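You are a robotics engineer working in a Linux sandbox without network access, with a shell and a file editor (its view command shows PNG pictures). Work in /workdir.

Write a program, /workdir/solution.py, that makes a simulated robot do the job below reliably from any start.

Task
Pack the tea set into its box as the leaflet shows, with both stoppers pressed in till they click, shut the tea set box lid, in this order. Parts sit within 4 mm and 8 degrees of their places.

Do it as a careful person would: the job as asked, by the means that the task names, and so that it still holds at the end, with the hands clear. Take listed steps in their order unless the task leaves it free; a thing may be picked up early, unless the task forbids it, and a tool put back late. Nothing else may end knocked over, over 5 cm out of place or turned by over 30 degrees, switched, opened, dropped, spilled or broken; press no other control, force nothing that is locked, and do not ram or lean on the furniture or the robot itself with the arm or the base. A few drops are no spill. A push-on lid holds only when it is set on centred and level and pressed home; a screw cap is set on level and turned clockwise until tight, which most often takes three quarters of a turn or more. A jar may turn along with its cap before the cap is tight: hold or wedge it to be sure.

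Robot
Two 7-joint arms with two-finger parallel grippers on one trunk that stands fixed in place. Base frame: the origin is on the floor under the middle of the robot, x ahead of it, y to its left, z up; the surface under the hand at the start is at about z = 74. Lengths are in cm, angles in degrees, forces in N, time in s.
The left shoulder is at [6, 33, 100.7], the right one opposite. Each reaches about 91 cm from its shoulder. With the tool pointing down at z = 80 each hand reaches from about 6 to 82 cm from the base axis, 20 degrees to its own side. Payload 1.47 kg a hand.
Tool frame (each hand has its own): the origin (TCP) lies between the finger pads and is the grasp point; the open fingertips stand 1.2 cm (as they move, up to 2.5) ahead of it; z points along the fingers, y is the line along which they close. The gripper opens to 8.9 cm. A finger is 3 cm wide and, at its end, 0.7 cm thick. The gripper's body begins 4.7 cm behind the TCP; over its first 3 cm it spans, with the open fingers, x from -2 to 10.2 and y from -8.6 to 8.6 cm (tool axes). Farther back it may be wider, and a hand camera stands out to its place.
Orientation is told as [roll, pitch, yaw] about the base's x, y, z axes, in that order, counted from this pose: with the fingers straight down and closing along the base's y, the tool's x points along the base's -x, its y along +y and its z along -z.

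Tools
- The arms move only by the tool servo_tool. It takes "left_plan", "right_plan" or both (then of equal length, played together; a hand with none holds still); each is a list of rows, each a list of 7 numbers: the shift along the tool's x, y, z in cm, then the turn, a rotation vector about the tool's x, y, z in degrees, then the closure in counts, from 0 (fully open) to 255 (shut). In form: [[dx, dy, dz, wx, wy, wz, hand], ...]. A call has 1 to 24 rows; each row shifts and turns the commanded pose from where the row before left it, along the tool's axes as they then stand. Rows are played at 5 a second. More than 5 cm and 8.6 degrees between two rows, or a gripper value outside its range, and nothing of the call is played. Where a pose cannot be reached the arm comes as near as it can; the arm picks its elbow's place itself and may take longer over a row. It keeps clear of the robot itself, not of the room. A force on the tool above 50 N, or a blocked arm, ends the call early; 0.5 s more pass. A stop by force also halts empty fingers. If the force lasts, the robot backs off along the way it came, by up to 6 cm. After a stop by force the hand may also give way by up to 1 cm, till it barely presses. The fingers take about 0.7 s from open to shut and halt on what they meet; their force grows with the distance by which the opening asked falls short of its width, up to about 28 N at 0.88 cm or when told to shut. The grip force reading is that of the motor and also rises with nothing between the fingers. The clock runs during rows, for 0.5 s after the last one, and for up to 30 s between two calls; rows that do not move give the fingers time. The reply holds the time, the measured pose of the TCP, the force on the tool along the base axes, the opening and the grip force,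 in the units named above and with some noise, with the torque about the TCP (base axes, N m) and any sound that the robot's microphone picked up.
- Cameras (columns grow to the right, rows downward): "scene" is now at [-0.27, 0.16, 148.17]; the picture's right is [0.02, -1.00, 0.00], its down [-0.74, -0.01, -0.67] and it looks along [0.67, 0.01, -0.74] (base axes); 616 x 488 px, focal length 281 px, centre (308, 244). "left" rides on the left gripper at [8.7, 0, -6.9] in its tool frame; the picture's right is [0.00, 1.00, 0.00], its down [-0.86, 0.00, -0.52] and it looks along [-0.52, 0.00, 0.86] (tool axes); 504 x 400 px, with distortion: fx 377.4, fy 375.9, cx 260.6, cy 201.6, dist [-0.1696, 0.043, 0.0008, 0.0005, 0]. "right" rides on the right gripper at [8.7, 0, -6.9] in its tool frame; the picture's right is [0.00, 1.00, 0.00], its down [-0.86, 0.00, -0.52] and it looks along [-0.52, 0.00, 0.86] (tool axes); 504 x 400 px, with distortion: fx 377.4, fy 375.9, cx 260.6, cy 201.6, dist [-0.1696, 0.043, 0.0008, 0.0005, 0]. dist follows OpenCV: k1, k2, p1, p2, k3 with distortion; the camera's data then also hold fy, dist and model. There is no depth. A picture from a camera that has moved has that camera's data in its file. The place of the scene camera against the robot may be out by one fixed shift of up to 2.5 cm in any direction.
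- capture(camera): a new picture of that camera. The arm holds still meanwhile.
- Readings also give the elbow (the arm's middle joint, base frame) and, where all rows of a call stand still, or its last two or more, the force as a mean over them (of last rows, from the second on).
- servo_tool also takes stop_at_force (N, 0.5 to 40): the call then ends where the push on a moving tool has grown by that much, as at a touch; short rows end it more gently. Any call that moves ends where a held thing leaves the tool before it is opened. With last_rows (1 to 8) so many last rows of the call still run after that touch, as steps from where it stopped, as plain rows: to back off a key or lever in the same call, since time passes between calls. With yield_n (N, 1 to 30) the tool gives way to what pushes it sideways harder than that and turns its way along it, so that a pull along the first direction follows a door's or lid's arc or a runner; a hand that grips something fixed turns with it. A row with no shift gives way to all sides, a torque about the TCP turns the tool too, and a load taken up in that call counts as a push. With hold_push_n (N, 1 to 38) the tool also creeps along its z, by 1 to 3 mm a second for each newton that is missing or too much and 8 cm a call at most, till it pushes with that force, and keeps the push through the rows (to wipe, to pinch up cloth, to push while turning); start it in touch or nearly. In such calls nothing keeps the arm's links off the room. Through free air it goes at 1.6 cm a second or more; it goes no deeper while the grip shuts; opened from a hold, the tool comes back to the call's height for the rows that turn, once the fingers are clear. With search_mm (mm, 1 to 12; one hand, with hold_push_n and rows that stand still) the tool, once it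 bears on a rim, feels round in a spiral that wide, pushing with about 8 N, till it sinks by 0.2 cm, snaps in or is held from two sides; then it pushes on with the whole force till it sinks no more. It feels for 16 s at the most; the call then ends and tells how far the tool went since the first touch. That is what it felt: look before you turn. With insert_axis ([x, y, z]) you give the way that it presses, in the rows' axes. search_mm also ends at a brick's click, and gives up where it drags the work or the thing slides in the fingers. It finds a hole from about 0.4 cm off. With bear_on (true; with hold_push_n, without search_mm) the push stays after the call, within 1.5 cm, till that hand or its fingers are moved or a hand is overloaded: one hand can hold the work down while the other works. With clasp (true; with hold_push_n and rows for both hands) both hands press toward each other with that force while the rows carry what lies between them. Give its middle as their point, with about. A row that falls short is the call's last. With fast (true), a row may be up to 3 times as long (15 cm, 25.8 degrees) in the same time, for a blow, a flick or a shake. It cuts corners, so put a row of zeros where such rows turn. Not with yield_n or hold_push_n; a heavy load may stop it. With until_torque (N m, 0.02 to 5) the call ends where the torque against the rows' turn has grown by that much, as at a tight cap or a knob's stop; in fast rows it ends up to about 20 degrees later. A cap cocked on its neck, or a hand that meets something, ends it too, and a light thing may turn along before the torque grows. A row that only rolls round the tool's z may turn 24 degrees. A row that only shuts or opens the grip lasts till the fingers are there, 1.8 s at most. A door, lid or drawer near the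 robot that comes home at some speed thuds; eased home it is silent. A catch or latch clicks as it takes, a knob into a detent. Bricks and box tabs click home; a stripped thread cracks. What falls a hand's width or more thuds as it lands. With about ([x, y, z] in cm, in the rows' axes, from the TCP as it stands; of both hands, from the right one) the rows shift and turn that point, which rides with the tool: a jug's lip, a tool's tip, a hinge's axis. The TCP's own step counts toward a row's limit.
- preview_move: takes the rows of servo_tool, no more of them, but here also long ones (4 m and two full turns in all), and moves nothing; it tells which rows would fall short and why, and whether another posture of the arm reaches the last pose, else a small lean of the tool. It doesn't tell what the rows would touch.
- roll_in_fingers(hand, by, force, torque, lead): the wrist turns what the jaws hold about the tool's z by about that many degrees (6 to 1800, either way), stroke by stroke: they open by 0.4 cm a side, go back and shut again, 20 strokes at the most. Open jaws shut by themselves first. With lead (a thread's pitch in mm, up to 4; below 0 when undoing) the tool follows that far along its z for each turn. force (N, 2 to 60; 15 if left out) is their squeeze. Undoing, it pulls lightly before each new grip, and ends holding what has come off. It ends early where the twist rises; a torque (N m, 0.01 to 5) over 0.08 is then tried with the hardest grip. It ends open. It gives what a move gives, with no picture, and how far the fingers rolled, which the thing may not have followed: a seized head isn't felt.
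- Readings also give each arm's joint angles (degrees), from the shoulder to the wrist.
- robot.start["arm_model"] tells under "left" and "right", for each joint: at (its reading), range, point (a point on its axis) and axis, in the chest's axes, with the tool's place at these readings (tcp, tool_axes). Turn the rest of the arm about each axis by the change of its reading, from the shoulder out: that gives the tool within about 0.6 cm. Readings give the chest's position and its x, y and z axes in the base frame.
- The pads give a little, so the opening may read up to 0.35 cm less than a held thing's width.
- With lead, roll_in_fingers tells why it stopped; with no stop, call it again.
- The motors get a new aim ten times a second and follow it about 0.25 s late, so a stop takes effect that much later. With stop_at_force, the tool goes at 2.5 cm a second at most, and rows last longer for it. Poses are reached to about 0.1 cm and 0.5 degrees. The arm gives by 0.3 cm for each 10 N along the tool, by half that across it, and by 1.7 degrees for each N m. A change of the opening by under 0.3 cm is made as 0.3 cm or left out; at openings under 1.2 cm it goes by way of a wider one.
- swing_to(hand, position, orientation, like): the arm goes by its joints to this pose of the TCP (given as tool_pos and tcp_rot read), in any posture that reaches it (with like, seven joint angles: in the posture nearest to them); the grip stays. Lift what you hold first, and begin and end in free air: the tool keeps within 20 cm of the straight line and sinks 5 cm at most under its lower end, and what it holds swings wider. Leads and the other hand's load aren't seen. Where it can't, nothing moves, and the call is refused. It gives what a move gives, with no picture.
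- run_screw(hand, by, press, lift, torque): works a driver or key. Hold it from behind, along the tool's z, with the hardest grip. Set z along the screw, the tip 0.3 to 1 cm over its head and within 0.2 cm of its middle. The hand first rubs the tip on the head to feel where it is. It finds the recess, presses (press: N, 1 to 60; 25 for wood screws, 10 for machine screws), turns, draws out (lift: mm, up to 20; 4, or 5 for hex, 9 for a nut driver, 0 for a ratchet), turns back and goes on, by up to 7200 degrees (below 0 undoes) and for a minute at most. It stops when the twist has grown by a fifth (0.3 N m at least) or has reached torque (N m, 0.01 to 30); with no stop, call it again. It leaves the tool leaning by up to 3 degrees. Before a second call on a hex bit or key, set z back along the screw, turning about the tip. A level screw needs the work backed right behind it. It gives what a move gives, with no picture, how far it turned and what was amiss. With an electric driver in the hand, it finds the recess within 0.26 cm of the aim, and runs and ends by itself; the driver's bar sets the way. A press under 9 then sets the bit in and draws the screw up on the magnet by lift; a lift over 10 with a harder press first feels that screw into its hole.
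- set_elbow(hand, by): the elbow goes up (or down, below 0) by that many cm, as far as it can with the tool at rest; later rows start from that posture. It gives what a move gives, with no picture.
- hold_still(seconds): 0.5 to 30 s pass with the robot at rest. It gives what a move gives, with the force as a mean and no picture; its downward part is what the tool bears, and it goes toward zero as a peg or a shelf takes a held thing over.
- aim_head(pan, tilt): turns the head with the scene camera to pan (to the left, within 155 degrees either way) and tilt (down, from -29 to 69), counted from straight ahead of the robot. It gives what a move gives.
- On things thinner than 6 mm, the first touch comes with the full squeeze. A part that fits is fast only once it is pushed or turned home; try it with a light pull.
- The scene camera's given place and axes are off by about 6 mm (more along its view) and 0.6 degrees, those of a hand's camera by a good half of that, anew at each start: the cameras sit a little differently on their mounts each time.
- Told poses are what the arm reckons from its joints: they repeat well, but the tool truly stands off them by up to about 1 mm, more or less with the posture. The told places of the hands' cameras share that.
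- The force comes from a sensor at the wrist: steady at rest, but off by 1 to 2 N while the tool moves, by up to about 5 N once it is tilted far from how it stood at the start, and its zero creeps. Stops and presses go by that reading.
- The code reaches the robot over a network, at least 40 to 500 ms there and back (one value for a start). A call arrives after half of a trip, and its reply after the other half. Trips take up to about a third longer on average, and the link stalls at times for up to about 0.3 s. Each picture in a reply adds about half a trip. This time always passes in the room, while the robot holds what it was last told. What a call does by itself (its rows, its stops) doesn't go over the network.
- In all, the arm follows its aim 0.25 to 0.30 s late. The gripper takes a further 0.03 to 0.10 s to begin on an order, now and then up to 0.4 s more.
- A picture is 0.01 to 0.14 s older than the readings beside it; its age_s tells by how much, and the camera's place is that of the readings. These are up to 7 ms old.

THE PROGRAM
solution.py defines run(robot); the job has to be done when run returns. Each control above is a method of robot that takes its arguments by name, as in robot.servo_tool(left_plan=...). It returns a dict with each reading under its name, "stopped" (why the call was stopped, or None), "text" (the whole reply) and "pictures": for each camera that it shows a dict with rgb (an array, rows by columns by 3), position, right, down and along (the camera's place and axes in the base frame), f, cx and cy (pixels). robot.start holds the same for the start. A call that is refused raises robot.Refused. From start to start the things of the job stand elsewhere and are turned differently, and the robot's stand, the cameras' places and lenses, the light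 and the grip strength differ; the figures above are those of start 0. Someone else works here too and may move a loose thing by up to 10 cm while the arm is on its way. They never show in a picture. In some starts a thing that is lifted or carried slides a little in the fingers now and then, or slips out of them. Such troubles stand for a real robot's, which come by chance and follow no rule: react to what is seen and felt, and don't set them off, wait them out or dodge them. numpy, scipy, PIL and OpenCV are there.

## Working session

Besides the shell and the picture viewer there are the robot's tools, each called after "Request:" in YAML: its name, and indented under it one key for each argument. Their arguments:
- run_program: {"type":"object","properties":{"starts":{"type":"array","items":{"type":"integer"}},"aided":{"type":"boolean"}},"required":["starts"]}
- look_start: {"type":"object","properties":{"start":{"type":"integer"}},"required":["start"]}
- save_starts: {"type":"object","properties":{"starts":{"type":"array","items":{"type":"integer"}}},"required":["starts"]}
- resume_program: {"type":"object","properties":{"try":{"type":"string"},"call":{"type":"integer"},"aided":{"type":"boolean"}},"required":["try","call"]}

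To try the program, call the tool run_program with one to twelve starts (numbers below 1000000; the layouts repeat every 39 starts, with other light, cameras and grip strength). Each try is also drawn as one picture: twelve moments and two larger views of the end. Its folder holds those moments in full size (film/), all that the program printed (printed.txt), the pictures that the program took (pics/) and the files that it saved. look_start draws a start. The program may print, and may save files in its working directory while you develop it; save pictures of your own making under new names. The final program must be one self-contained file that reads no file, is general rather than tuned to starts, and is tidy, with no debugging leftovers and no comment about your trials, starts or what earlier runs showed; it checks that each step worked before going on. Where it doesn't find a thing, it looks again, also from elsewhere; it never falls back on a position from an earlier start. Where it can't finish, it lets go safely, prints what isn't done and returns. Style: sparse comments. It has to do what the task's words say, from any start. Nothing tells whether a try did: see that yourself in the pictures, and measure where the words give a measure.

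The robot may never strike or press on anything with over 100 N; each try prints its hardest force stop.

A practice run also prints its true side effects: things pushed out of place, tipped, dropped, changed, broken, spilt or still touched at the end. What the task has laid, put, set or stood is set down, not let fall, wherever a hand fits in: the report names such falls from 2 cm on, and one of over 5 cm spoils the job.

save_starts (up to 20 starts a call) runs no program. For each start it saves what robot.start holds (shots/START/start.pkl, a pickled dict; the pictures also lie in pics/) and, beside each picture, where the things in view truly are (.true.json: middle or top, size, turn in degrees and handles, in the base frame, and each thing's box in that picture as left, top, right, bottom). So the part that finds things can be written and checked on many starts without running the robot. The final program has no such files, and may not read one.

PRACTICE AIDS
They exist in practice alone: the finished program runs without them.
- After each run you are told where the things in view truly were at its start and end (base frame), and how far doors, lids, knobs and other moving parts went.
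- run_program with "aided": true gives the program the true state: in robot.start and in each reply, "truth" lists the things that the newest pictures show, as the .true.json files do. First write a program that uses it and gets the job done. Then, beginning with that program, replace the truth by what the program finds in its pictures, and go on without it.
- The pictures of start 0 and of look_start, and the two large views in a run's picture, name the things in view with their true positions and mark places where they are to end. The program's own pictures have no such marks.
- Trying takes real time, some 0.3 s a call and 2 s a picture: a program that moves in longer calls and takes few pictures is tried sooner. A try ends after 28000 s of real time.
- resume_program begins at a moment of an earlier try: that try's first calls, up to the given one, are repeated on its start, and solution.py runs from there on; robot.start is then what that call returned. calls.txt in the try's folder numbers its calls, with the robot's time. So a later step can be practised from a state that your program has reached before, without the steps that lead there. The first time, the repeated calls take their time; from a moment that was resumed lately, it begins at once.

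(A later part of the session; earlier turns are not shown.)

```bash
cd /workdir/dev; grep -nE "take_lid>travel|let_lid_go|!!|## check_box|REFUSED" ../runs/065_start210/trace.txt | sed -E 's/ F \[[^]]*\]//; s/ M \[[^]]*\]//; s/  +/ /g' | cut -c1-120 | tail -32 | head -12; awk '{ if ($1 ~ /^[0-9]+$/) n=$1; if (n>=484 && n<=524) print }' ../runs/065_start210/trace.txt | grep -v agree | sed -E 's/ M \[[^]]*\]//; s/  +/ /g; s/\[ /[/g; s/ \]/]/g' | cut -c1-190
```

```text
585:385 586 l take_lid>travel>go>grip 1 [58. 43.41 90.62] [ 0.1 31.1 141.4] o 4.84 0.0 J [-14 7 -5 125 45 39 -91] 
637:431 654 l raise_lid>swing_lid>let_lid_go>grip 1 [ 71.76 29.55 102.47] [ 0. 28.2 90.9] o 4.77 0.1 J [ -8 43 1 49 28 9
638:432 656 l raise_lid>swing_lid>let_lid_go>line 5 [ 71.77 31.48 105.97] [ 0. 28.2 90.9] o 4.77 0.0 J [-10 52 2 29 27 1
642:434 657 l take_lid>travel>go>grip 1 [ 71.77 31.47 105.98] [ 0. 28.2 90.9] o 2.08 0.0 J [-10 52 2 29 27 102 -93] 
660:451 680 r take_lid>travel>go>grip 1 [ 28.04 -47.97 112.05] [ -0.1 10. 169.9] o 4.84 0.0 J [-37 -48 -1 132 4 86 -27] 
675:460 693 l lower_lid>swing_lid>let_lid_go>grip 1 [53.98 12.97 91.95] [ 0. 68.7 -87.8] o 2.29 0.0 J [ 44 51 -2 67 -45 
676:461 696 l lower_lid>swing_lid>let_lid_go>line 6 [54.1 9.24 93.39] [ 0. 68.7 -87.8] o 2.29 0.1 J [ 73 73 -64 55 -2 11
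724:504 769 l take_lid>travel>go>grip 1 [ 28.06 48.01 111.94] [ -0.1 10.1 -170.1] o 2.08 0.1 J [-37 -48 -1 133 4 86 -28]
725:!! Setback: no free way for the hand
731: REFUSED swing_to it found no way there; nothing moved
733: REFUSED swing_to it found no way there; nothing moved
737: REFUSED swing_to it found no way there; nothing moved
484 736 l travel>go>swing_along>swing 0 [72.21 31.33 83.56] [0.3 7.7 -150.1] F [-0.2 -0.3 0.] o 5.15 0.0 J [3 40 -1 83 -5 50 35] 
485 737 l travel>go>swing_along>swing 0 [72.26 30.44 81.78] [0. 0. -113.8] F [-0.3 0. 0.3] o 5.15 0.0 J [3 47 -1 72 1 60 68] 
486 PIC 82 left stage>reach_for>look>look
 judge [('tea pet', 0.75, 1.0, [0.14, -0.05])]
 ## reach_for ('tea pet', array([72.46, 30.41, 74.]), 22, 'left', array([72.46, 30.41, 77.73, 66.89, 0.]), array([44. , 30. , 77.73, 47.27, 0.]), np.float64(0.0), ('true', [-0.19, -0.04, 0.1
487 739 l stage>take>align>line 3 [72.46 30.47 80.77] [0.1 0. -113.2] F [-0.3 -0.3 0.4] o 5.15 0.1 J [3 49 -1 72 1 59 68] 
488 741 l attempt>stage>take>line 8 [72.38 30.47 77.73] [0.1 0. -113.2] F [-0.2 -0.4 0.1] o 5.15 0.1 J [3 51 -1 73 1 56 68] 
489 743 l attempt>stage>take>grip 1 [72.39 30.47 77.75] [0.1 0. -113.2] F [0. -0.4 0.4] o 3.69 21.9 J [3 51 -1 73 1 56 68] 
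490 744 l attempt>stage>take>line 5 [72.45 30.46 81.76] [0.1 0. -113.2] F [-0.2 -0.5 -0.5] o 3.69 21.7 J [3 48 -2 72 1 60 68] 
491 747 l carry>go>swing_along>swing 0 [44.08 30.05 81.76] [0. -0.1 -132.7] F [-0.2 -0.4 -0.2] o 3.69 21.6 J [3 -1 1 146 0 35 52] 
492 749 l attempt>stage>set_down>line 4 [44.03 30.02 79.26] [0. -0.1 -132.7] F [-0.3 -0.3 -0.3] o 3.69 22.0 J [3 3 1 147 0 30 52] 
493 751 l attempt>stage>set_down>line 8 [44.07 30.04 77.8] [0. -0.1 -132.7] F [-0.2 -0.3 0.6] o 3.69 21.8 J [3 6 1 147 0 27 52] 
494 752 l set_down>release>let_go>grip 1 [44.08 30.04 77.71] [0. -0.1 -132.7] F [-0.3 -0.2 0.2] o 5.21 0.0 J [3 6 1 147 0 27 52] 
495 754 l set_down>release>let_go>line 5 [44.14 30.03 81.75] [0. -0.1 -132.7] F [-0.1 -0.4 0.4] o 5.21 0.0 J [3 -1 1 146 0 35 52] 
496 PIC 83 left stage>set_down>look>look
 ## note missing | extra 
497 760 l park>go>swing_along>swing 0 [28.01 48.01 111.98] [-0.1 10.2 -170.1] F [-0.2 -0.6 0.3] o 5.21 0.0 J [-37 -48 -1 133 4 86 -28] 
498 762 r find>raise_lid>swing_lid>lead_lid 3 [72.77 -0.75 89.66] [0.4 59.9 -87.] F [-1.1 1.7 -1.4] o 3.19 17.4 J [9 57 4 59 62 69 -109] 
499 763 r find>raise_lid>swing_lid>lead_lid 3 [72.64 0.78 92.14] [0.4 59.8 -86.9] F [-2.2 1. -1.7] o 3.19 16.8 J [10 56 4 58 62 69 -106] 
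500 764 r find>raise_lid>swing_lid>lead_lid 3 [72.48 2.65 94.44] [0.2 59.8 -87.] F [-2.7 0.5 -1.7] o 3.19 16.8 J [12 55 4 55 61 69 -102] 
501 765 r find>raise_lid>swing_lid>lead_lid 3 [72.32 4.84 96.5] [0.1 59.8 -87.1] F [-2.8 1. -2.1] o 3.19 17.2 J [14 56 4 52 60 69 -99] 
502 766 r find>raise_lid>swing_lid>lead_lid 3 [72.13 7.29 98.3] [-0.1 59. -87.3] F [-4.4 -0.4 -0.8] o 3.19 16.4 J [16 57 4 47 58 69 -94] 
503 768 r find>raise_lid>swing_lid>lead_lid 2 [72.02 8.59 99.14] [-0.3 56. -87.8] F [0.6 0.4 -0.8] o 3.19 17.0 J [18 59 2 42 55 70 -89] 
504 769 l take_lid>travel>go>grip 1 [28.06 48.01 111.94] [-0.1 10.1 -170.1] F [-0.3 0. 0.] o 2.08 0.1 J [-37 -48 -1 133 4 86 -28] 
!! Setback: no free way for the hand
505 791 l travel>go>swing_along>swing 0 [27.75 45.79 108.] [-5.5 19. -147.8] F [-0.7 0. 0.7] o 2.08 0.2 J [-21 -62 -1 148 -10 76 12] 
506 793 l travel>go>swing_along>swing 0 [29.08 44.08 105.6] [-11.5 27.6 -130.6] F [-0.3 0. 0.4] o 2.08 0.0 J [0 -60 0 152 -29 79 56] 
507 794 l travel>go>swing_along>swing 0 [30.49 42.51 104.71] [-18. 37.2 -116.9] F [-0.5 0. 0.1] o 2.08 0.1 J [14 -44 0 148 -39 90 88] 
508 796 l travel>go>swing_along>swing 0 [32.63 40.08 104.75] [-26.1 46. -109.] F [-0.5 0.4 0.5] o 2.08 0.0 J [20 -25 2 136 -39 101 107] 
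509 798 l travel>go>swing_along>swing 0 [36.59 32.22 105.62] [-56.2 77.1 -125.5] F [-1.7 0.1 0.7] o 2.08 0.0 J [31 11 4 115 -44 127 135] 
 REFUSED swing_to it found no way there; nothing moved
510 799 l go>swing_along>swing>swing 0 [37.82 26.22 104.31] [-140.6 79.1 151.6] F [-1.5 0.4 0.2] o 2.08 0.1 J [40 28 1 104 -44 139 141] 
 REFUSED swing_to it found no way there; nothing moved
511 800 l swing_along>swing>swing>swing 0 [37.86 22.88 103.28] [-167.2 73. 125.1] F [-2.1 0.2 0.3] o 2.08 0.1 J [43 37 0 98 -45 145 144] 
512 801 l swing_along>swing>swing>swing 0 [37.53 19.27 101.92] [-179.8 65.5 111.8] F [-2.3 0.2 0.6] o 2.08 0.1 J [47 46 -1 92 -45 150 147] 
513 803 l travel>go>swing_along>swing 0 [48.15 11.14 95.64] [168.4 88.5 93.] F [-30.1 1.4 7.] o 1.55 0.0 J [49 69 -2 44 -54 145 131] 
 REFUSED swing_to it found no way there; nothing moved
 REFUSED swing_to it found no way there; nothing moved
514 805 l swing_along>swing>swing>swing 0 [49.48 8.6 94.45] [-2.4 84.9 -82.8] F [-48.1 0.4 2.9] o 1.27 0.0 J [50 72 -2 36 -54 141 128] 
 REFUSED swing_to it found no way there; nothing moved
515 808 l swing>swing>swing>swing 10 [50.17 6.71 93.85] [1.5 81.5 -84.] F [-1.6 0.1 0.4] o 2.08 0.0 J [54 71 -7 38 -49 135 127] stopped in row 8 (left hand): the force on the tool changed by
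516 809 l travel>go>swing_along>back_off 4 [49.32 8.48 94.38] [-5.4 81.6 -90.7] F [-0.9 -4.8 -5.6] o 2.11 1.2 J [55 62 -9 52 -45 131 131] 
!! Setback: the left hand did not arrive: stopped in row 8 (left hand): the force on the tool changed by as much as was asked; the commanded pose now lies on the row's line, as far along as 
517 815 l travel>go>swing_along>swing 24 [49.35 8.32 94.46] [-3.8 81.7 -89.] F [-6. -7.3 -0.1] o 2.08 0.1 J [55 63 -9 51 -45 131 131] 
518 816 l travel>go>swing_along>swing 24 [49.34 8.34 94.48] [-3.8 81.7 -89.] F [-3.9 -2.7 -2.4] o 2.05 0.1 J [55 62 -9 52 -45 131 131] 
519 816 l travel>go>swing_along>swing 4 [49.34 8.32 94.47] [-3.8 81.7 -89.] F [-4.6 -6.1 -0.3] o 2.08 0.0 J [55 63 -9 51 -45 131 131] 
520 818 l travel>go>swing_along>back_off 4 [49.29 8.43 94.51] [-2.7 81.6 -87.9] F [-5.9 -5.1 -0.3] o 2.05 0.1 J [55 62 -9 52 -45 131 131] 
!! Setback: the left hand did not arrive: it fell short
521 821 l travel>go>swing_along>swing 24 [49.74 8.24 94.35] [-2.2 81.8 -88.3] F [-1.6 0.3 0.5] o 2.08 0.1 J [55 63 -9 52 -46 130 130] stopped in row 13 (left hand): the arm was blocked (fore
522 822 l travel>go>swing_along>back_off 4 [49.69 8.2 94.44] [-2.4 81.8 -88.3] F [-1.3 0.3 0.3] o 2.08 0.1 J [52 63 -2 50 -51 133 132] stopped in row 2 (left hand): the arm was blocked (arm 
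!! Setback: the left hand did not arrive: stopped in row 13 (left hand): the arm was blocked (forearm on the other arm); the commanded pose is now the measured one
523 824 l travel>go>swing_along>swing 24 [49.92 8.07 94.27] [-2.7 82. -89.] F [-1.5 0.2 0.3] o 2.08 0.0 J [52 64 -2 49 -51 133 132] stopped in row 3 (left hand): the arm was blocked (forearm
524 825 l travel>go>swing_along>back_off 4 [49.84 8.13 94.35] [-3.2 82. -89.2] F [-1.7 0.2 0.3] o 2.08 0.1 J [52 64 -2 49 -51 133 132] 
!! Setback: the left hand did not arrive: stopped in row 3 (left hand): the arm was blocked (forearm on the other arm); the commanded pose is now the measured one
```

View /workdir/runs/065_start210/film.png

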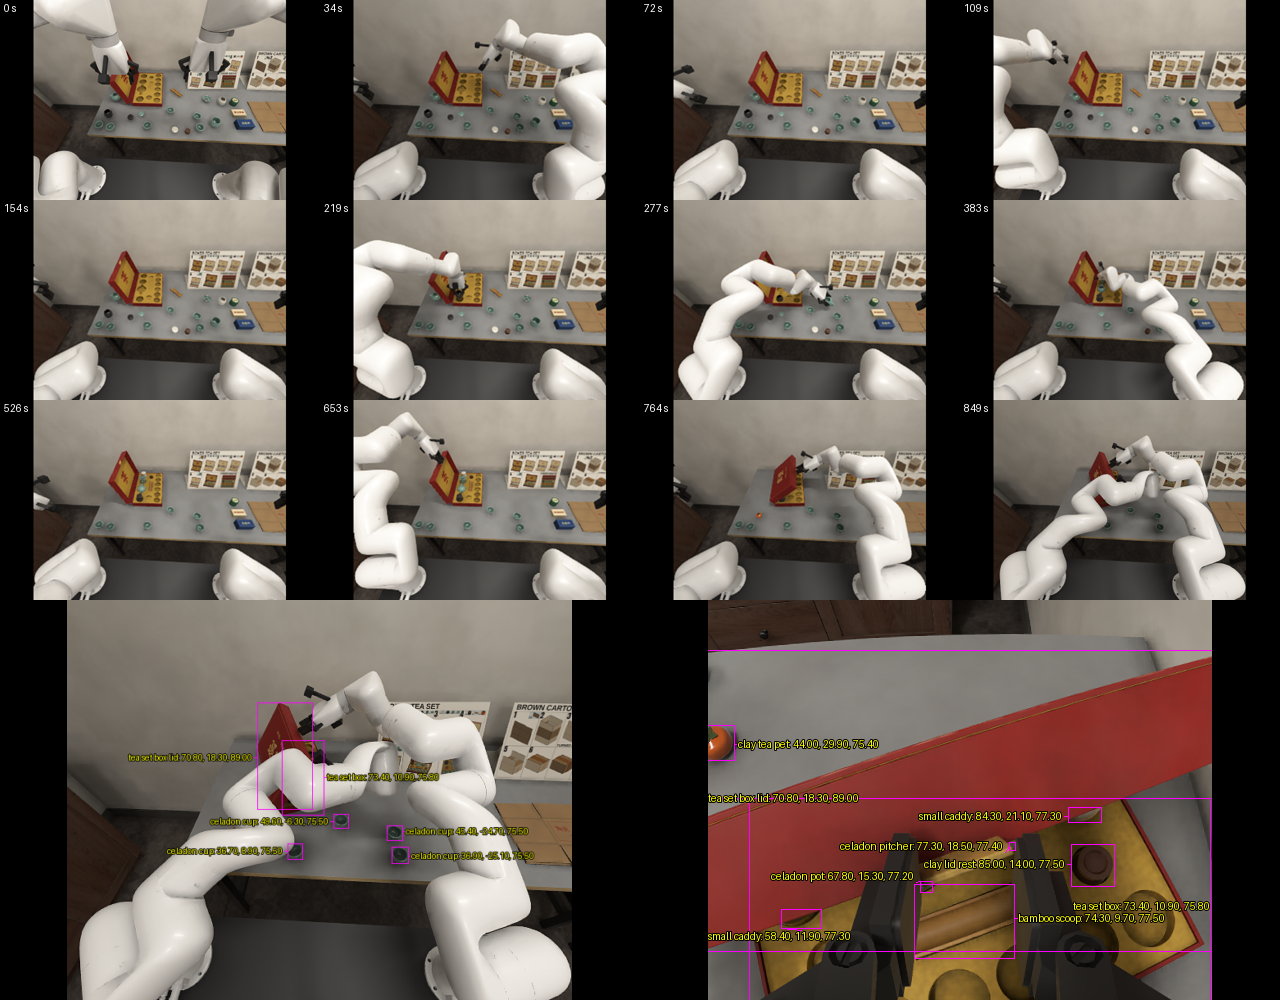

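```bash
cd /workdir/dev; sed -n 213,332p ../src/f_plan.py; grep -n "class Handle" -A14 ../src/a_models.py; grep -n "^TAB\|^LID_SIDES\|^HALF_X\|^LID_OPEN\|LID_DEPTH *[,=]" ../src/a_models.py; grep -n "def lid_pinch" -A30 ../src/f_plan.py
```

```text
        return states.reshape(*shape, 5), cost.reshape(shape), short.reshape(shape)

    def way(self, part, target, arms):
        """The best way to bring the part to the target pose in one grip, or None."""
        kind, ways = part.kind, []
        askew = np.array(list(kind.askew))
        mismatch = np.where(wrap(askew[:, None] - askew, kind.period or 15) == 0, 0, np.inf)
        for arm in arms:
            takes, taking, shy = self.grips(arm, part, part.pose, not self.world.on_table(part.at))
            if np.isfinite(taking).any():
                puts, putting, short = self.grips(arm, part, target, kind not in STOPPERS)
                if kind is SCOOP and self.world.in_box(target[:3, 3]):
                    putting[(short > 0) | (TILTS > 24)] = np.inf
                away = np.abs(takes - arm.state)
                taking += 0.002 * away[..., 3] + 0.3 * (away[..., 3:].max(-1) > 8) + 0.4 * (norm(arm.state - arm.home) < 5)
                cost = taking[:, None] + putting + mismatch[..., None] + 0.003 * np.abs(takes[:, None, :, 3] - puts[..., 3])
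                a, b, t = np.unravel_index(cost.argmin(), cost.shape)
                if np.isfinite(cost[a, b, t]):
                    take, put = shifted(takes[a, t], UP * shy[a, t]), shifted(puts[b, t], UP * shy[a, t])
                    ways.append(Way(cost[a, b, t], arm, take, put, max(short[b, t] - shy[a, t], 0)))
        return min(ways, key=lambda way: way.cost, default=None)

    def taking_cost(self, part, arms):
        return min(self.grips(arm, part, part.pose, False)[1].min() for arm in arms)

    def staging(self, part, arms, seat, shunned=None):
        """A place on the table to which these arms can bring the part, and from which it can be packed."""
        world = self.world
        takers = [arm for arm in arms if self.taking_cost(part, [arm]) < np.inf]
        spots = [spot for spot in world.free_spots(part) if takers and not (shunned and shunned.crowded_from(spot))]
        for spot, turn in itertools.product(spots, range(0, part.kind.period or 1, 45)):
            target = frame(spot, yaw_of(world.box) + turn)
            if all(norm(state[:2] - spot[:2]) > 4 for _, state in self.setbacks) and self.way(part, target, takers):
                with self.supposing(LID_OPEN, {}), moved(part, target):
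                    if self.way(part, world.seat_pose(seat), self.arms):
                        return target
        return None

    def righting(self, part, arms):
        """The best way to set a toppled part on its foot or else to lay it within reach, or None."""
        kind, axis = part.kind, part.pose[:3, 2]
        options = grid(range(0, 360, 180 if norm(axis[:2]) > 0.15 else 30), (-0.9, 0, 0.9), np.arange(-42, 70, 6))
        grips = pinch(apply(part.pose, UP * kind.belly), bearing(axis), part.width, options)
        places = np.array([(*spot, heading) for spot in self.world.free_spots(part) for heading in range(0, 360, 30)])

        def costs(arm, states, slack):
            gap = np.minimum(*(self.room(arm, shifted(states, UP * h), part.gape, ignore=part) for h in (slack, HOVER)))
            return np.where(gap > 0.1, self.misgivings(arm, states) - np.minimum(gap, 1), np.inf)

        for lean in LEANS if len(places) and part.toppled else ():
            ways = []
            for arm in arms:
                takes = arm.chain.unwound(grips)
                for take, taking in zip(takes, costs(arm, takes, 0) + np.abs(options[:, 1]) + 0.02 * np.abs(takes[:, 4] - 12)):
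                    held = inverse(tool_frame(take)) @ part.pose
                    tilt = upright_tilt(held) - np.copysign(lean, upright_tilt(held))
                    if taking < np.inf and -44 < tilt < 70 and taking < 1 + min((way.cost for way in ways), default=9):
                        puts = np.c_[0 * places[:, :3], places[:, 3], np.full(len(places), tilt)]
                        poses = tool_frame(puts) @ held
                        body = apply(poses, kind.body[::4])
                        puts = arm.chain.unwound(shifted(puts, places[:, :3] - np.c_[body.mean(1)[:, :2], body[..., 2].min(1)]))
                        outward = (poses[:, :2, 2] * (places[:, :2] - arm.chain.shoulder[:2])).sum(1)
                        cost = (taking + costs(arm, puts, 0.6) + 0.02 * abs(tilt - 12) + 0.05 * outward
                                + norm((puts - take)[:, :4] * [0.04, 0.04, 0, 0.008]) + np.linspace(0, 1.5, len(places)))
                        ways += [Way(cost.min(), arm, take, puts[cost.argmin()], 0)] * bool(cost.min() < np.inf)
            if ways:
                return min(ways, key=lambda way: way.cost)
        return None

    def towing(self, part, arms):
        """For a scoop that lies across the reach: an arm, and the states in which its shut fingers tow it.

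        They hook one end round, or, where they cannot get behind it, stroke it nearer by its top.
        """
        def unhindered(poses):
            middle = apply(poses, grid(np.linspace(-4.5, 4.5, 5), [0], [2.5]))
            return poses[np.minimum.accumulate(self.world.gaps(middle, np.full(5, 1.2), TRUNK, part)) > 0]

        if part.kind is not SCOOP or self.world.overhung(SCOOP, part.pose):
            return None
        options = []
        for end, arm in itertools.product((1, -1), arms):
            far = np.sign(part.pose[:3, 1] @ (part.at - arm.chain.shoulder))
            poses, costs = unhindered(np.array([part.pose @ frame((-5 * end, 0, 0), -far * end * a) @ frame((5 * end, 0, 0))
                                                for a in range(0, 56, 5)])), []
            for pose in poses:
                with moved(part, pose):
                    costs.append(min(self.taking_cost(part, [arm]), 5))
            paths = [(np.mean(costs[last - 2:last + 2]) + 0.1 * last, apply(poses[:last + 1], [(4 * end, 2 * far, 1.5)])[:, 0], 1.15)
                     for last in range(3, len(poses)) if costs[last] < 5]
            if len(unhindered(part.pose[None] @ frame((0, -2.2 * far, 0)))):
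                paths.append((9, apply(part.pose, [(4 * end, (0.8 - d) * far, 1.5) for d in range(5)]), 0.7))
            for cost, path, dip in paths:
                if (states := self.towing_states(part, arm, path, dip)) is not None:
                    options.append((cost + self.misgivings(arm, states[1]), arm, states))
        return min(options, key=lambda option: option[0])[1:] if options else None

    def towing_states(self, part, arm, path, dip):
        """States that lower the near face of the shut fingers onto the path and lead it along, or None."""
        tilts, path = np.arange(14, 53, 2), np.r_[path[:1] + UP * HOVER, path]
        face = np.c_[0 * tilts - 1.5, 0 * tilts, tip_ahead(0) - dip / cos(tilts)]
        for swivel in (0, 20, -20, 40, -40):
            states = np.c_[np.zeros((len(tilts), 3)), 0 * tilts + bearing(part.at - arm.chain.shoulder) + swivel, tilts]
            states = np.array([shifted(states, point - apply(tool_frame(states), face[:, None])[:, 0]) for point in path])
            free = self.room(arm, states.reshape(-1, 5), 0, ignore=part).reshape(len(path), -1) > 0.1
            choice = np.where(free, np.abs(tilts - 34), np.inf).argmin(1)
            if free.any(1).all() and np.abs(np.diff(tilts[choice])).max() < 7:
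                return states[np.arange(len(path)), choice]
        return None

    @contextmanager
    def supposing(self, angle, holds):
        before = self.world.angle, self.holds
        self.world.angle, self.holds = angle, holds
        try:
            yield
        finally:
            self.world.angle, self.holds = before

    def lid_move(self, arm, handle, start, end, holds):
303:class Handle:
304-    """A place at which the lid can be pinched, along its hinge."""
305-    point: tuple
306-    width: float
307-    places: tuple               # where across the pad the point may lie
308-    follows: bool               # whether the hand should turn with the lid, or let it pivot in the fingers
309-
310-    @property
311-    def gape(self):
312-        return self.width + 1.6
313-
314-
315-TAB = Handle((0, 23.55, 0.3), 3.2, (-1.2, -0.95, -0.5, 0, 0.5, 0.95), False)
316-LID_SIDES = [Handle((x * (HALF_X - LID_WALL / 2), y, 0.9), LID_WALL, (0,), True) for x in (1, -1) for y in (9, 12, 15, 19)]
317-
19:TABLE, TABLE_DEPTH = 74.0, 70.0
259:HALF_X, HALF_Y, RIM, FOAM = 18.2, 11.2, 3.7, 3.38
260:LID_DEPTH, LID_WALL, LID_OPEN = 4.5, 0.45, 108
315:TAB = Handle((0, 23.55, 0.3), 3.2, (-1.2, -0.95, -0.5, 0, 0.5, 0.95), False)
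316:LID_SIDES = [Handle((x * (HALF_X - LID_WALL / 2), y, 0.9), LID_WALL, (0,), True) for x in (1, -1) for y in (9, 12, 15, 19)]
66:def lid_pinch(box, angle, handle, options):
67-    return pinch(apply(lid_frame(box, angle), handle.point), yaw_of(box), handle.width, options)
68-
69-
70-def upright_tilt(held):
71-    """The tool's tilt at which a part, given by its pose in the tool frame, stands upright."""
72-    return np.degrees(np.arctan2(held[0, 2], -held[2, 2]))
73-
74-
75-def lazy_path(length, passable, budget):
76-    """A short path from node 0 to node 1, for which only so many edges are tried."""
77-    length, known = length + 0.8, {}
78-    while len(known) < budget:
79-        before, path = dijkstra(length, indices=0, return_predecessors=True)[1], [1]
80-        while path[0] > 0:
81-            path.insert(0, int(before[path[0]]))
82-        if path[0] < 0:
83-            break
84-        for i, j in itertools.pairwise(path):
85-            if (i, j) not in known:
86-                known[i, j] = passable(i, j)
87-            if not known[i, j]:
88-                for node in (i, j):
89-                    longer = length[node] > 0.7 * length[i, j]
90-                    length[node, longer] += 0.05
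91-                    length[longer, node] += 0.05
92-                length[i, j] = np.inf
93-                break
94-        else:
95-            return path
96-    return None
```

```bash
cd /workdir; cp -r src /tmp/src_c50; python3 - <<'EOF'
import sys; sys.path.insert(0,'dev')
from ed import *
sub(F,"TILTS = np.array([0, 12, 24, 36, 48, 60, -12.0])","TILTS = np.array([0, 12, 24, 36, 48, 60, -12, -22, -32, -42.0])")
sub(F,'''                if kind is SCOOP and self.world.in_box(target[:3, 3]):
                    putting[(short > 0) | (TILTS > 24)] = np.inf
''','''                if self.world.in_box(target[:3, 3]):
                    putting[((short > 0) | (TILTS > 24)) & (kind is SCOOP) | (TILTS < -12)] = np.inf
''')
EOF
cd dev; sh build.sh; timeout 560 ./py mock.py 15 0 6 7 8 9 10 12 14 16 19 20 22 23 25 27 31 32 33 34 38 | cut -c1-200 | sed "s/The tea set is packed and the lid is shut/OK/; s/LEFT \['pot'\]//"
```

```text
15 calls 405 pics 55 cpu 56 lid 0  S:white caddy | S:pot | S:tea petx2 | Ll60x2 | Lr45 | Ll108 | Lr0 | !405 OK.
0 calls 333 pics 46 cpu 48 lid 0  S:pot lidx2 | Lr20 | Ll0 | !333 OK.
6 calls 364 pics 53 cpu 52 lid 0  S:potx2 | Lr45 | Ll0 | !364 OK.
7 calls 356 pics 50 cpu 45 lid 0  S:white stopperx2 | Lr45 | S:cupx2 | Ll0 | !356 OK.
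8 calls 388 pics 51 cpu 51 lid 0  S:black stopper | S:pot lidx2 | Lr20 | S:cup | Lr0 | !388 OK.
9 calls 292 pics 42 cpu 33 lid 0  S:cup | Ll0 | !292 OK.
10 calls 346 pics 49 cpu 45 lid 0  S:scoop | S:tea petx2 | Lr20 | Ll0 | !346 OK.
12 calls 327 pics 50 cpu 52 lid 0  S:black caddyx2 | Lr45 | Lr0 | !327 OK.
14 calls 381 pics 58 cpu 61 lid 0  S:potx2 | Lr20 | S:scoopx3 | hook r -20 | Ll0 | !381 OK.
16 calls 331 pics 46 cpu 56 lid 0  S:pitcherx2 | Ll45 | Ll0 | unreached [36. -1. 79.  0. 40.]x2 | !331 OK.
19 calls 378 pics 52 cpu 53 lid 0  S:pitcherx2 | Ll20 | S:cup | S:lid rest | Ll0 | !378 OK.
20 calls 379 pics 49 cpu 45 lid 0  S:pitcher | S:white stopperx2 | Ll20 | Ll0 | !379 OK.
22 calls 335 pics 47 cpu 49 lid 0  S:pot lidx2 | Lr45 | Lr0 | !335 OK.
23 calls 352 pics 50 cpu 60 lid 0  S:white caddyx2 | Ll45 | S:pitcher | Ll0 | !352 OK.
25 calls 394 pics 55 cpu 53 lid 0  S:scoopx7 | Ll45x2 | stroke r | S:cup | hook r -30 | Lr0 | unreached [46.  4. 79.  0. 40.]x2 | !394 OK.
27 calls 338 pics 46 cpu 59 lid 0  S:pitcherx2 | Lr20 | S:cup | Ll0 | !338 OK.
31 calls 354 pics 48 cpu 53 lid 0  S:black stopper | S:pot lidx2 | Lr20 | Ll0 | !354 OK.
32 calls 498 pics 82 cpu 62 lid 0  S:pitcherx2 | Ll20 | Lr20 | S:pot lid | Ll0 | !498 OK.
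33 calls 339 pics 47 cpu 45 lid 0  S:strainerx2 | Ll20 | Lr0 | !339 OK.
34 calls 337 pics 46 cpu 39 lid 0  S:cupx2 | Lr20 | Ll0 | !337 OK.
```

```bash
cd /workdir; cp /tmp/src_c50/*.py src/; cd dev; sh build.sh; cat > q11.py <<'EOF'
from replay import *
pk,P=state_at('065_start210',433);pl=pk.planner;w=pk.world;w.angle=108;L,R=pk.arms
for a in pk.arms:
    T=tool_frame(a.home);r=dict(a.reading);r[a.side+'_tool_pos']=T[:3,3];r[a.side+'_tcp_rot']=Rotation.from_matrix(T[:3,:3]@DOWN).as_euler('xyz',degrees=True);a.reading=r
for side in LID_SIDES:
  for angle in (84,76,68,60,52,44):
    first=pl.lid_move(L,side,108,angle,{})
    if first:
        sec=pl.lid_move(R,TAB,angle,0,pl.taken_up(first));s=''
        if sec:
            b=R.balls(R.posture_at(sec.state(w.box,angle)));o=[]
            for d in (0,4):
                a=L.balls(L.posture_at(backed_off(first.state(w.box,angle),d)));o.append((norm(a[:,None,:3]-b[:,:3])-a[:,None,3]-b[:,3]+3).min().round(1))
            s='second cost %.1f tilt %d gap %s'%(sec.cost,sec.tilts[0],o)
        print('L',side.point,angle,'cost %.1f'%first.cost,first.tilts,s)
pet=[p for p in w.parts if p.kind.name=='tea pet'] or [Part(K['tea pet'],frame((72.5,30.4,74)))]
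for side in LID_SIDES:
  for angle in (84,76,68,60):
    m=pl.lid_move(R,side,108,angle,{})
    if m:
        with pl.supposing(angle,pl.taken_up(m)): print('R',side.point,angle,'cost %.1f'%m.cost,m.tilts,'taking %.2f'%pl.taking_cost(pet[0],[L]))
for e in (45,20,12,8,4,0): m=pl.lid_move(L,TAB,108,e,{});print(e,m and (m.cost,m.tilts,m.option if hasattr(m,'option') else ''))
EOF
./py q11.py; sed -n 20,64p ../src/f_plan.py; grep -n "def overhung" -A16 ../src/e_world.py;  grep -n "def hidden_by_lid" -A12 ../src/e_world.py
```

```text
L (17.974999999999998, 9, 0.9) 84 cost 1.7 [44 48 52 56 60 64 68] 
L (17.974999999999998, 9, 0.9) 76 cost 1.8 [44 48 52 56 60 64 68 72 76] second cost 2.9 tilt 72 gap [np.float64(3.2), np.float64(-0.1)]
L (17.974999999999998, 9, 0.9) 68 cost 1.9 [48 52 56 60 64 68 72 76 80 84] second cost 2.4 tilt 64 gap [np.float64(4.9), np.float64(2.4)]
L (17.974999999999998, 12, 0.9) 84 cost 1.3 [40 44 48 52 56 60 64] 
L (17.974999999999998, 12, 0.9) 76 cost 1.4 [40 44 48 52 56 60 64 68 72] 
L (17.974999999999998, 12, 0.9) 68 cost 1.5 [44 48 52 56 60 64 68 72 76 80] second cost 2.4 tilt 64 gap [np.float64(3.1), np.float64(-0.3)]
L (17.974999999999998, 12, 0.9) 60 cost 1.7 [52 56 60 64 68 72 76 80 84 88] second cost 2.3 tilt 64 gap [np.float64(3.8), np.float64(1.9)]
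L (17.974999999999998, 12, 0.9) 52 cost 3.5 [52 56 60 64 68 72 76 80 80 80] second cost 2.2 tilt 64 gap [np.float64(4.3), np.float64(1.1)]
L (17.974999999999998, 15, 0.9) 84 cost 1.0 [20 24 28 32 36 40 44] 
L (17.974999999999998, 15, 0.9) 76 cost 1.0 [20 24 28 32 36 40 44 48 52] second cost 2.9 tilt 72 gap [np.float64(2.8), np.float64(1.1)]
L (17.974999999999998, 15, 0.9) 68 cost 1.1 [24 28 32 36 40 44 48 52 56 60] 
L (17.974999999999998, 15, 0.9) 60 cost 1.3 [32 36 40 44 48 52 56 60 64 68] second cost 2.4 tilt 56 gap [np.float64(3.3), np.float64(0.0)]
L (17.974999999999998, 15, 0.9) 52 cost 1.4 [40 44 48 52 56 60 64 68 72 76] second cost 2.2 tilt 64 gap [np.float64(3.3), np.float64(-0.3)]
L (17.974999999999998, 19, 0.9) 84 cost 0.9 [40 44 48 52 56 60 64] 
L (17.974999999999998, 19, 0.9) 76 cost 1.0 [40 44 48 52 56 60 64 68 72] 
L (17.974999999999998, 19, 0.9) 68 cost 1.1 [44 48 52 56 60 64 68 72 76 80] 
R (17.974999999999998, 12, 0.9) 84 cost 1.9 [40 44 48 52 56 60 60] taking -0.03
R (17.974999999999998, 12, 0.9) 76 cost 4.6 [40 44 48 52 56 60 60 60 56] taking -0.20
R (17.974999999999998, 15, 0.9) 84 cost 1.4 [40 44 48 52 56 60 64] taking -0.03
R (17.974999999999998, 15, 0.9) 76 cost 1.6 [32 36 40 44 48 52 56 60 64] taking -0.20
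R (17.974999999999998, 15, 0.9) 68 cost 1.6 [28 32 36 40 44 48 52 56 60 64] taking -0.78
R (17.974999999999998, 19, 0.9) 84 cost 1.2 [40 44 48 52 56 60 64] taking -0.03
R (17.974999999999998, 19, 0.9) 76 cost 2.3 [40 44 48 52 56 60 64 64 64] taking -0.20
45 (np.float64(3.3083001865496744), array([56, 56, 56, 56, 52, 48, 44, 40, 40, 40]), '')
20 (np.float64(3.9282192951895865), array([56, 52, 48, 44, 40, 36, 32, 28, 24, 20]), '')
12 (np.float64(5.350252077936917), array([56, 52, 48, 44, 40, 36, 32, 28, 20, 16]), '')
8 None
4 None
0 None
    h = np.maximum(kind.contact - kind.tips, 1.2 * s)
    x = np.minimum(h / (2 * s) - 1.5, 0) * np.sign(tilt)
    z = tip_ahead(kind.width) - np.where(h < 3 * s, h / 2, h - 1.5 * s) / c
    states = np.c_[np.zeros((len(tilt), 3)), heading, tilt]
    R = tool_frame(states)
    return shifted(states, apply(pose, (0, 0, kind.contact)) - R[:, :3, 0] * x[:, None] - R[:, :3, 2] * z[:, None])


@dataclass
class Way:
    """How one arm takes a part and where it brings it."""
    cost: float
    arm: Arm
    take: np.ndarray
    put: np.ndarray
    short: float                # how far over its place the part has to be let go


@dataclass
class LidMove:
    """How one arm leads the lid from one angle to another."""
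    cost: float
    arm: Arm
    handle: Handle
    stance: np.ndarray          # heading against the box, and the handle's place across the pad
    angles: np.ndarray
    tilts: np.ndarray
    shy: float = 0              # by how much the fingers stay back, after they touched the lid
    idle: np.ndarray = None     # the force that the free hand reads

    def state(self, box, angle):
        order = np.argsort(self.angles)
        options = np.array([[*self.stance, np.interp(angle, self.angles[order], self.tilts[order])]])
        return self.arm.chain.unwound(backed_off(lid_pinch(box, angle, self.handle, options)[0], self.shy))

    def reversed(self):
        return replace(self, angles=self.angles[::-1], tilts=self.tilts[::-1])


def pinch(point, heading, width, options):
    """States that have the point just behind the fingertips, for options (turn, place across the pad, tilt)."""
    states = np.c_[np.zeros((len(options), 3)), heading + options[:, 0], options[:, 2]]
    R = tool_frame(states)
    return shifted(states, point - R[:, :3, 0] * options[:, 1:2] - R[:, :3, 2] * (tip_ahead(width) - 0.5))

58:    def overhung(self, kind, pose):
59-        """Whether a part that is lifted from there would touch the lid."""
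60-        lid = cuboid(lid_frame(self.box, self.angle), (-HALF_X, HALF_X), (0, 2 * HALF_Y), (0, LID_DEPTH))
61-        hull = apply(pose, kind.hull) + UP * np.arange(HOVER + 1)[:, None, None]
62-        return bool((hull @ lid[:, :3].T < lid[:, 3] + 0.1).all(-1).any())
63-
64-    def in_box(self, point):
65-        return bool((np.abs(apply(inverse(self.box), point)[:2]) < [HALF_X, HALF_Y]).all())
66-
67-    def loose(self, kind=None):
68-        return [part for part in self.parts if part.seat is None and kind in (None, part.kind)]
69-
70-    def filling(self, seat):
71-        return next((part for part in self.parts if part.seat is seat), None)
72-
73-    def empty_seats(self):
74-        return [seat for seat in SEATS if not self.filling(seat)]
48:    def hidden_by_lid(self):
49-        """Whether there is table behind the lid that no picture has shown well."""
50-        x, y, _ = apply(inverse(self.box), self.cells[(self.seen < 1) & self.on_table(self.cells, 2)]).T
51-        return np.count_nonzero((np.abs(x) < HALF_X) & (y > 0) & (y < HALF_Y + 22)) > 6
52-
53-    def under_lid(self, part):
54-        """Whether the part stands so close behind the hinge that the open lid would rest on it."""
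55-        return any(abs(x) < HALF_X + r and 0 < y - HALF_Y < r + 3.8 + z / 3 and z > 2
56-                   for top, r in part.columns() for x, y, z in [apply(inverse(self.box), top)])
57-
58-    def overhung(self, kind, pose):
59-        """Whether a part that is lifted from there would touch the lid."""
60-        lid = cuboid(lid_frame(self.box, self.angle), (-HALF_X, HALF_X), (0, 2 * HALF_Y), (0, LID_DEPTH))
```

```bash
cd /workdir; cat > dev/c51.py <<'EOF'
from ed import *
cut(F, "    def taken_up(self, move):", "    def lid_moves(self", '''    def taken_up(self, move, back=0):
        """The room that the arm takes up at the end of its move."""
        state = backed_off(move.state(self.world.box, move.angles[-1]), back)
        return {move.arm: move.arm.balls(move.arm.posture_at(state))}

''')
sub(F, '''                    plans.append([first, second])
''', '''                    with self.supposing(angle, self.taken_up(first, HOVER)):
                        second.cost -= min(self.link_room(arm, arm.chain.solve(second.state(self.world.box, angle)[None])[0])[0], 0)
                    plans.append([first, second])
''')
cut(F, "        for arm, angle in itertools.product(self.arms, (20, 45)):", None, '''        for arm in self.arms:
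            plans = [moves for angle in (20, 45) if (moves := self.lid_moves([arm], angle))]
            if all(len(moves) > 1 for moves in plans):
                by_side = [[move] for side in LID_SIDES if (move := self.lid_move(arm, side, LID_OPEN, 68, {}))]
                plans = sorted(by_side, key=lambda moves: moves[0].cost)[:1] + plans
            for moves in plans:
                yield moves, moves[-1].angles[-1], self.taken_up(moves[-1])
''')
sub(G, '''            for moves in sorted(lowest.values(), key=len):
''', '''            behind = apply(world.box, (0, 2 * HALF_Y, 0))
            for moves in sorted(lowest.values(), key=lambda moves: (len(moves), -norm(moves[-1].arm.chain.shoulder - behind))):
''')
EOF
cd dev; python3 c51.py; sh build.sh; grep -E "PIC|## note" ../runs/065_start210/trace.txt | cut -c1-110 | awk '{ if ($1 ~ /^[0-9]+$/) n=$1; if ((n>8 && n<60) || (n>=360 && n<=486)) print }' | paste -s -d' ' | sed 's/## note/\n/g' | cut -c1-200; ./py mock.py 15 3 | cut -c1-200
```

```text
10 PIC 4 left prepare>calibrate>look>look 12 PIC 5 left prepare>calibrate>look>look 16 PIC 6 left prepare>calibrate>look>look 20 PIC 7 right prepare>calibrate>look>look 26 PIC 8 right prepare>calibrat
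 missing white caddy,black caddy,pitcher,pot,white stopper,black stopper,strainer,lid rest,scoop,tea    
 missing white caddy,black caddy,pitcher,pot,white stopper,black stopper,strainer,lid rest,scoop,tea    
 missing white caddy,black caddy,pitcher,pot,white stopper,black stopper,strainer,lid rest,tea pet,cu   
 missing white caddy,black caddy,pitcher,pot,white stopper,black stopper,strainer,lid rest,tea pet,cu   
 missing white caddy,black caddy,pitcher,pot,white stopper,black stopper,strainer,lid rest,tea pet,cu   
 missing white caddy,black caddy,pitcher,pot,white stopper,black stopper,strainer,lid rest,tea pet,cu   
 missing white caddy,black caddy,pitcher,pot,white stopper,black stopper,strainer,lid rest,tea pet,cu   
 missing white caddy,black caddy,pitcher,pot,white stopper,black stopper,strainer,lid rest,tea pet,cu 41 PIC 11 left attempt>survey>look>look   
 missing white caddy,pitcher,white stopper,black stopper,strainer,lid rest,tea pet,cup,cup,cup,cup |  47 PIC 12 right attempt>survey>look>look   
 missing white stopper,black stopper,tea pet,cup | extra  51 PIC 13 left attempt>survey>look>look   
 missing tea pet | extra  55 PIC 14 right attempt>survey>look>look   
 missing tea pet | extra  361 PIC 65 left <genexpr>>survey>look>look   
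 missing tea pet | extra  366 PIC 66 left <genexpr>>survey>look>look   
 missing tea pet | extra  368 PIC 67 left <genexpr>>survey>look>look   
 missing tea pet | extra  373 PIC 68 right <genexpr>>survey>look>look   
 missing tea pet | extra  379 PIC 69 left <genexpr>>survey>look>look   
 missing tea pet | extra  384 PIC 70 left <genexpr>>survey>look>look   
 missing tea pet | extra  388 PIC 71 left take_lid>sight_lid>look>look 406 PIC 72 right find>survey>look>look   
 missing tea pet | extra  409 PIC 73 right find>survey>look>look   
 missing tea pet | extra  413 PIC 74 right find>survey>look>look   
 missing tea pet | extra  417 PIC 75 right find>survey>look>look   
 missing tea pet | extra  433 PIC 76 left swing_lid>sight_lid>look>look 440 PIC 77 left take_lid>sight_lid>look>look 454 PIC 78 right take_lid>sight_lid>look>look 456 PIC 79 right take_lid>sight_lid>l
 missing tea pet | extra  480 PIC 81 left find>survey>look>look   
 missing  | extra  486 PIC 82 left stage>reach_for>look>look
15 calls 373 pics 54 cpu 48 lid 0 LEFT ['pot'] S:white caddy | S:pot | S:tea petx2 | Lr68 | Ll68 | Lr0 | !373 The tea set is packed and the lid is shut.
3 calls 318 pics 46 cpu 26 lid 0 LEFT ['pot'] S:pitcher | S:scoop | hook r -25 | Lr92 | Ll0 | !318 The tea set is packed and the lid is shut.
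```

```bash
cd /workdir; ls; ls dev | tr '\n' ' '; wc -l src/*.py solution.py; sh dev/build.sh; ls runs | tail -8
```

```text
dev
pics
runs
shots
solution.py
src
start0
armv.py b1.py b2.py b3.py b4.py b5.py b6.py b7.py b8.py ba.py ba2.py body_173.py body_pet.py body_ref.py build.sh c1.py c10.py c11.py c12.py c13.py c14.py c15.py c16.py c17.py c18.py c19.py c2.py c20.py c21.py c22.py c23.py c24.py c25.py c25b.py c26.py c27.py c28.py c29.py c3.py c30.py c31.py c32.py c33.py c34.py c35.py c36.py c37.py c38.py c39.py c4.py c40.py c41.py c42.py c43.py c44.py c45.py c46.py c47.py c48.py c49.py c5.py c50.py c51.py c6.py c7.py c8.py c9.py cal0.pkl cam.py close.py col.py crop.py cturn.py d1.py d2.py d3.py d4.py d5.py d6.py d7.py d8.py data.py e1.py e2.py ed.py ed1.py ev.sh exp_common.py fa.py fa_all.txt fa_new.txt fa_old.txt false.png fb.py feat.py feat2.py feat3.py fin.py flip.py gr.py gr2.py grid.py inject.py k0.py kin.py la.py lay.py lay2.py lay3.py lib0.py load.py lv.py m0.png m1.png m2.png m3.png miss.png mk.py mkclose.py mkexp.py mkset.py mock.out mock.py mock_old.out mont.py mont2.py ortho.py pics.py pit2.py pl.py pl2.py pot2.py potset.py prof.py prof2.py pset.py pt.py pt2.py py q1.py q10.py q11.py q2.py q3.py q4.py q5.py q6.py q7.py q8.py q9.py replay.py resume.py sc.py sc2.py show.py side.py side2.py sl.pkl sl.py sl2.py sstat.py st1.py stubs.py sumrun.py t.py t1.py t2.py t3.py t4.py t69.py tany.py tany2.py tbox.py tclose.py tclose2.py tdet.py tgrip.py thead.py tlid.py tlid3.py tlid4.py tlid5.py tlid6.py tlip.py tlip2.py tload.py tno.py tplan.py tpolar.py tr.sh trace.py treach.py ts2.py tscene.py tscoop.py tsit.py tt.pkl tt.py tt2.py tt3.py tturn.py tworld.py ty1.py ty2.py ty3.py v.png v1.py v2.png v_lid.png w1.py yaw.pkl yawset.py yawtest.py    371 src/a_models.py
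   275 src/b_arm.py
   460 src/c_vision.py
    87 src/d_scene.py
   244 src/e_world.py
   386 src/f_plan.py
   764 src/g_job.py
  2687 solution.py
  5274 total
063_start3
064_start3
065_start202
065_start203
065_start210
065_start214
065_start215
065_start226
```

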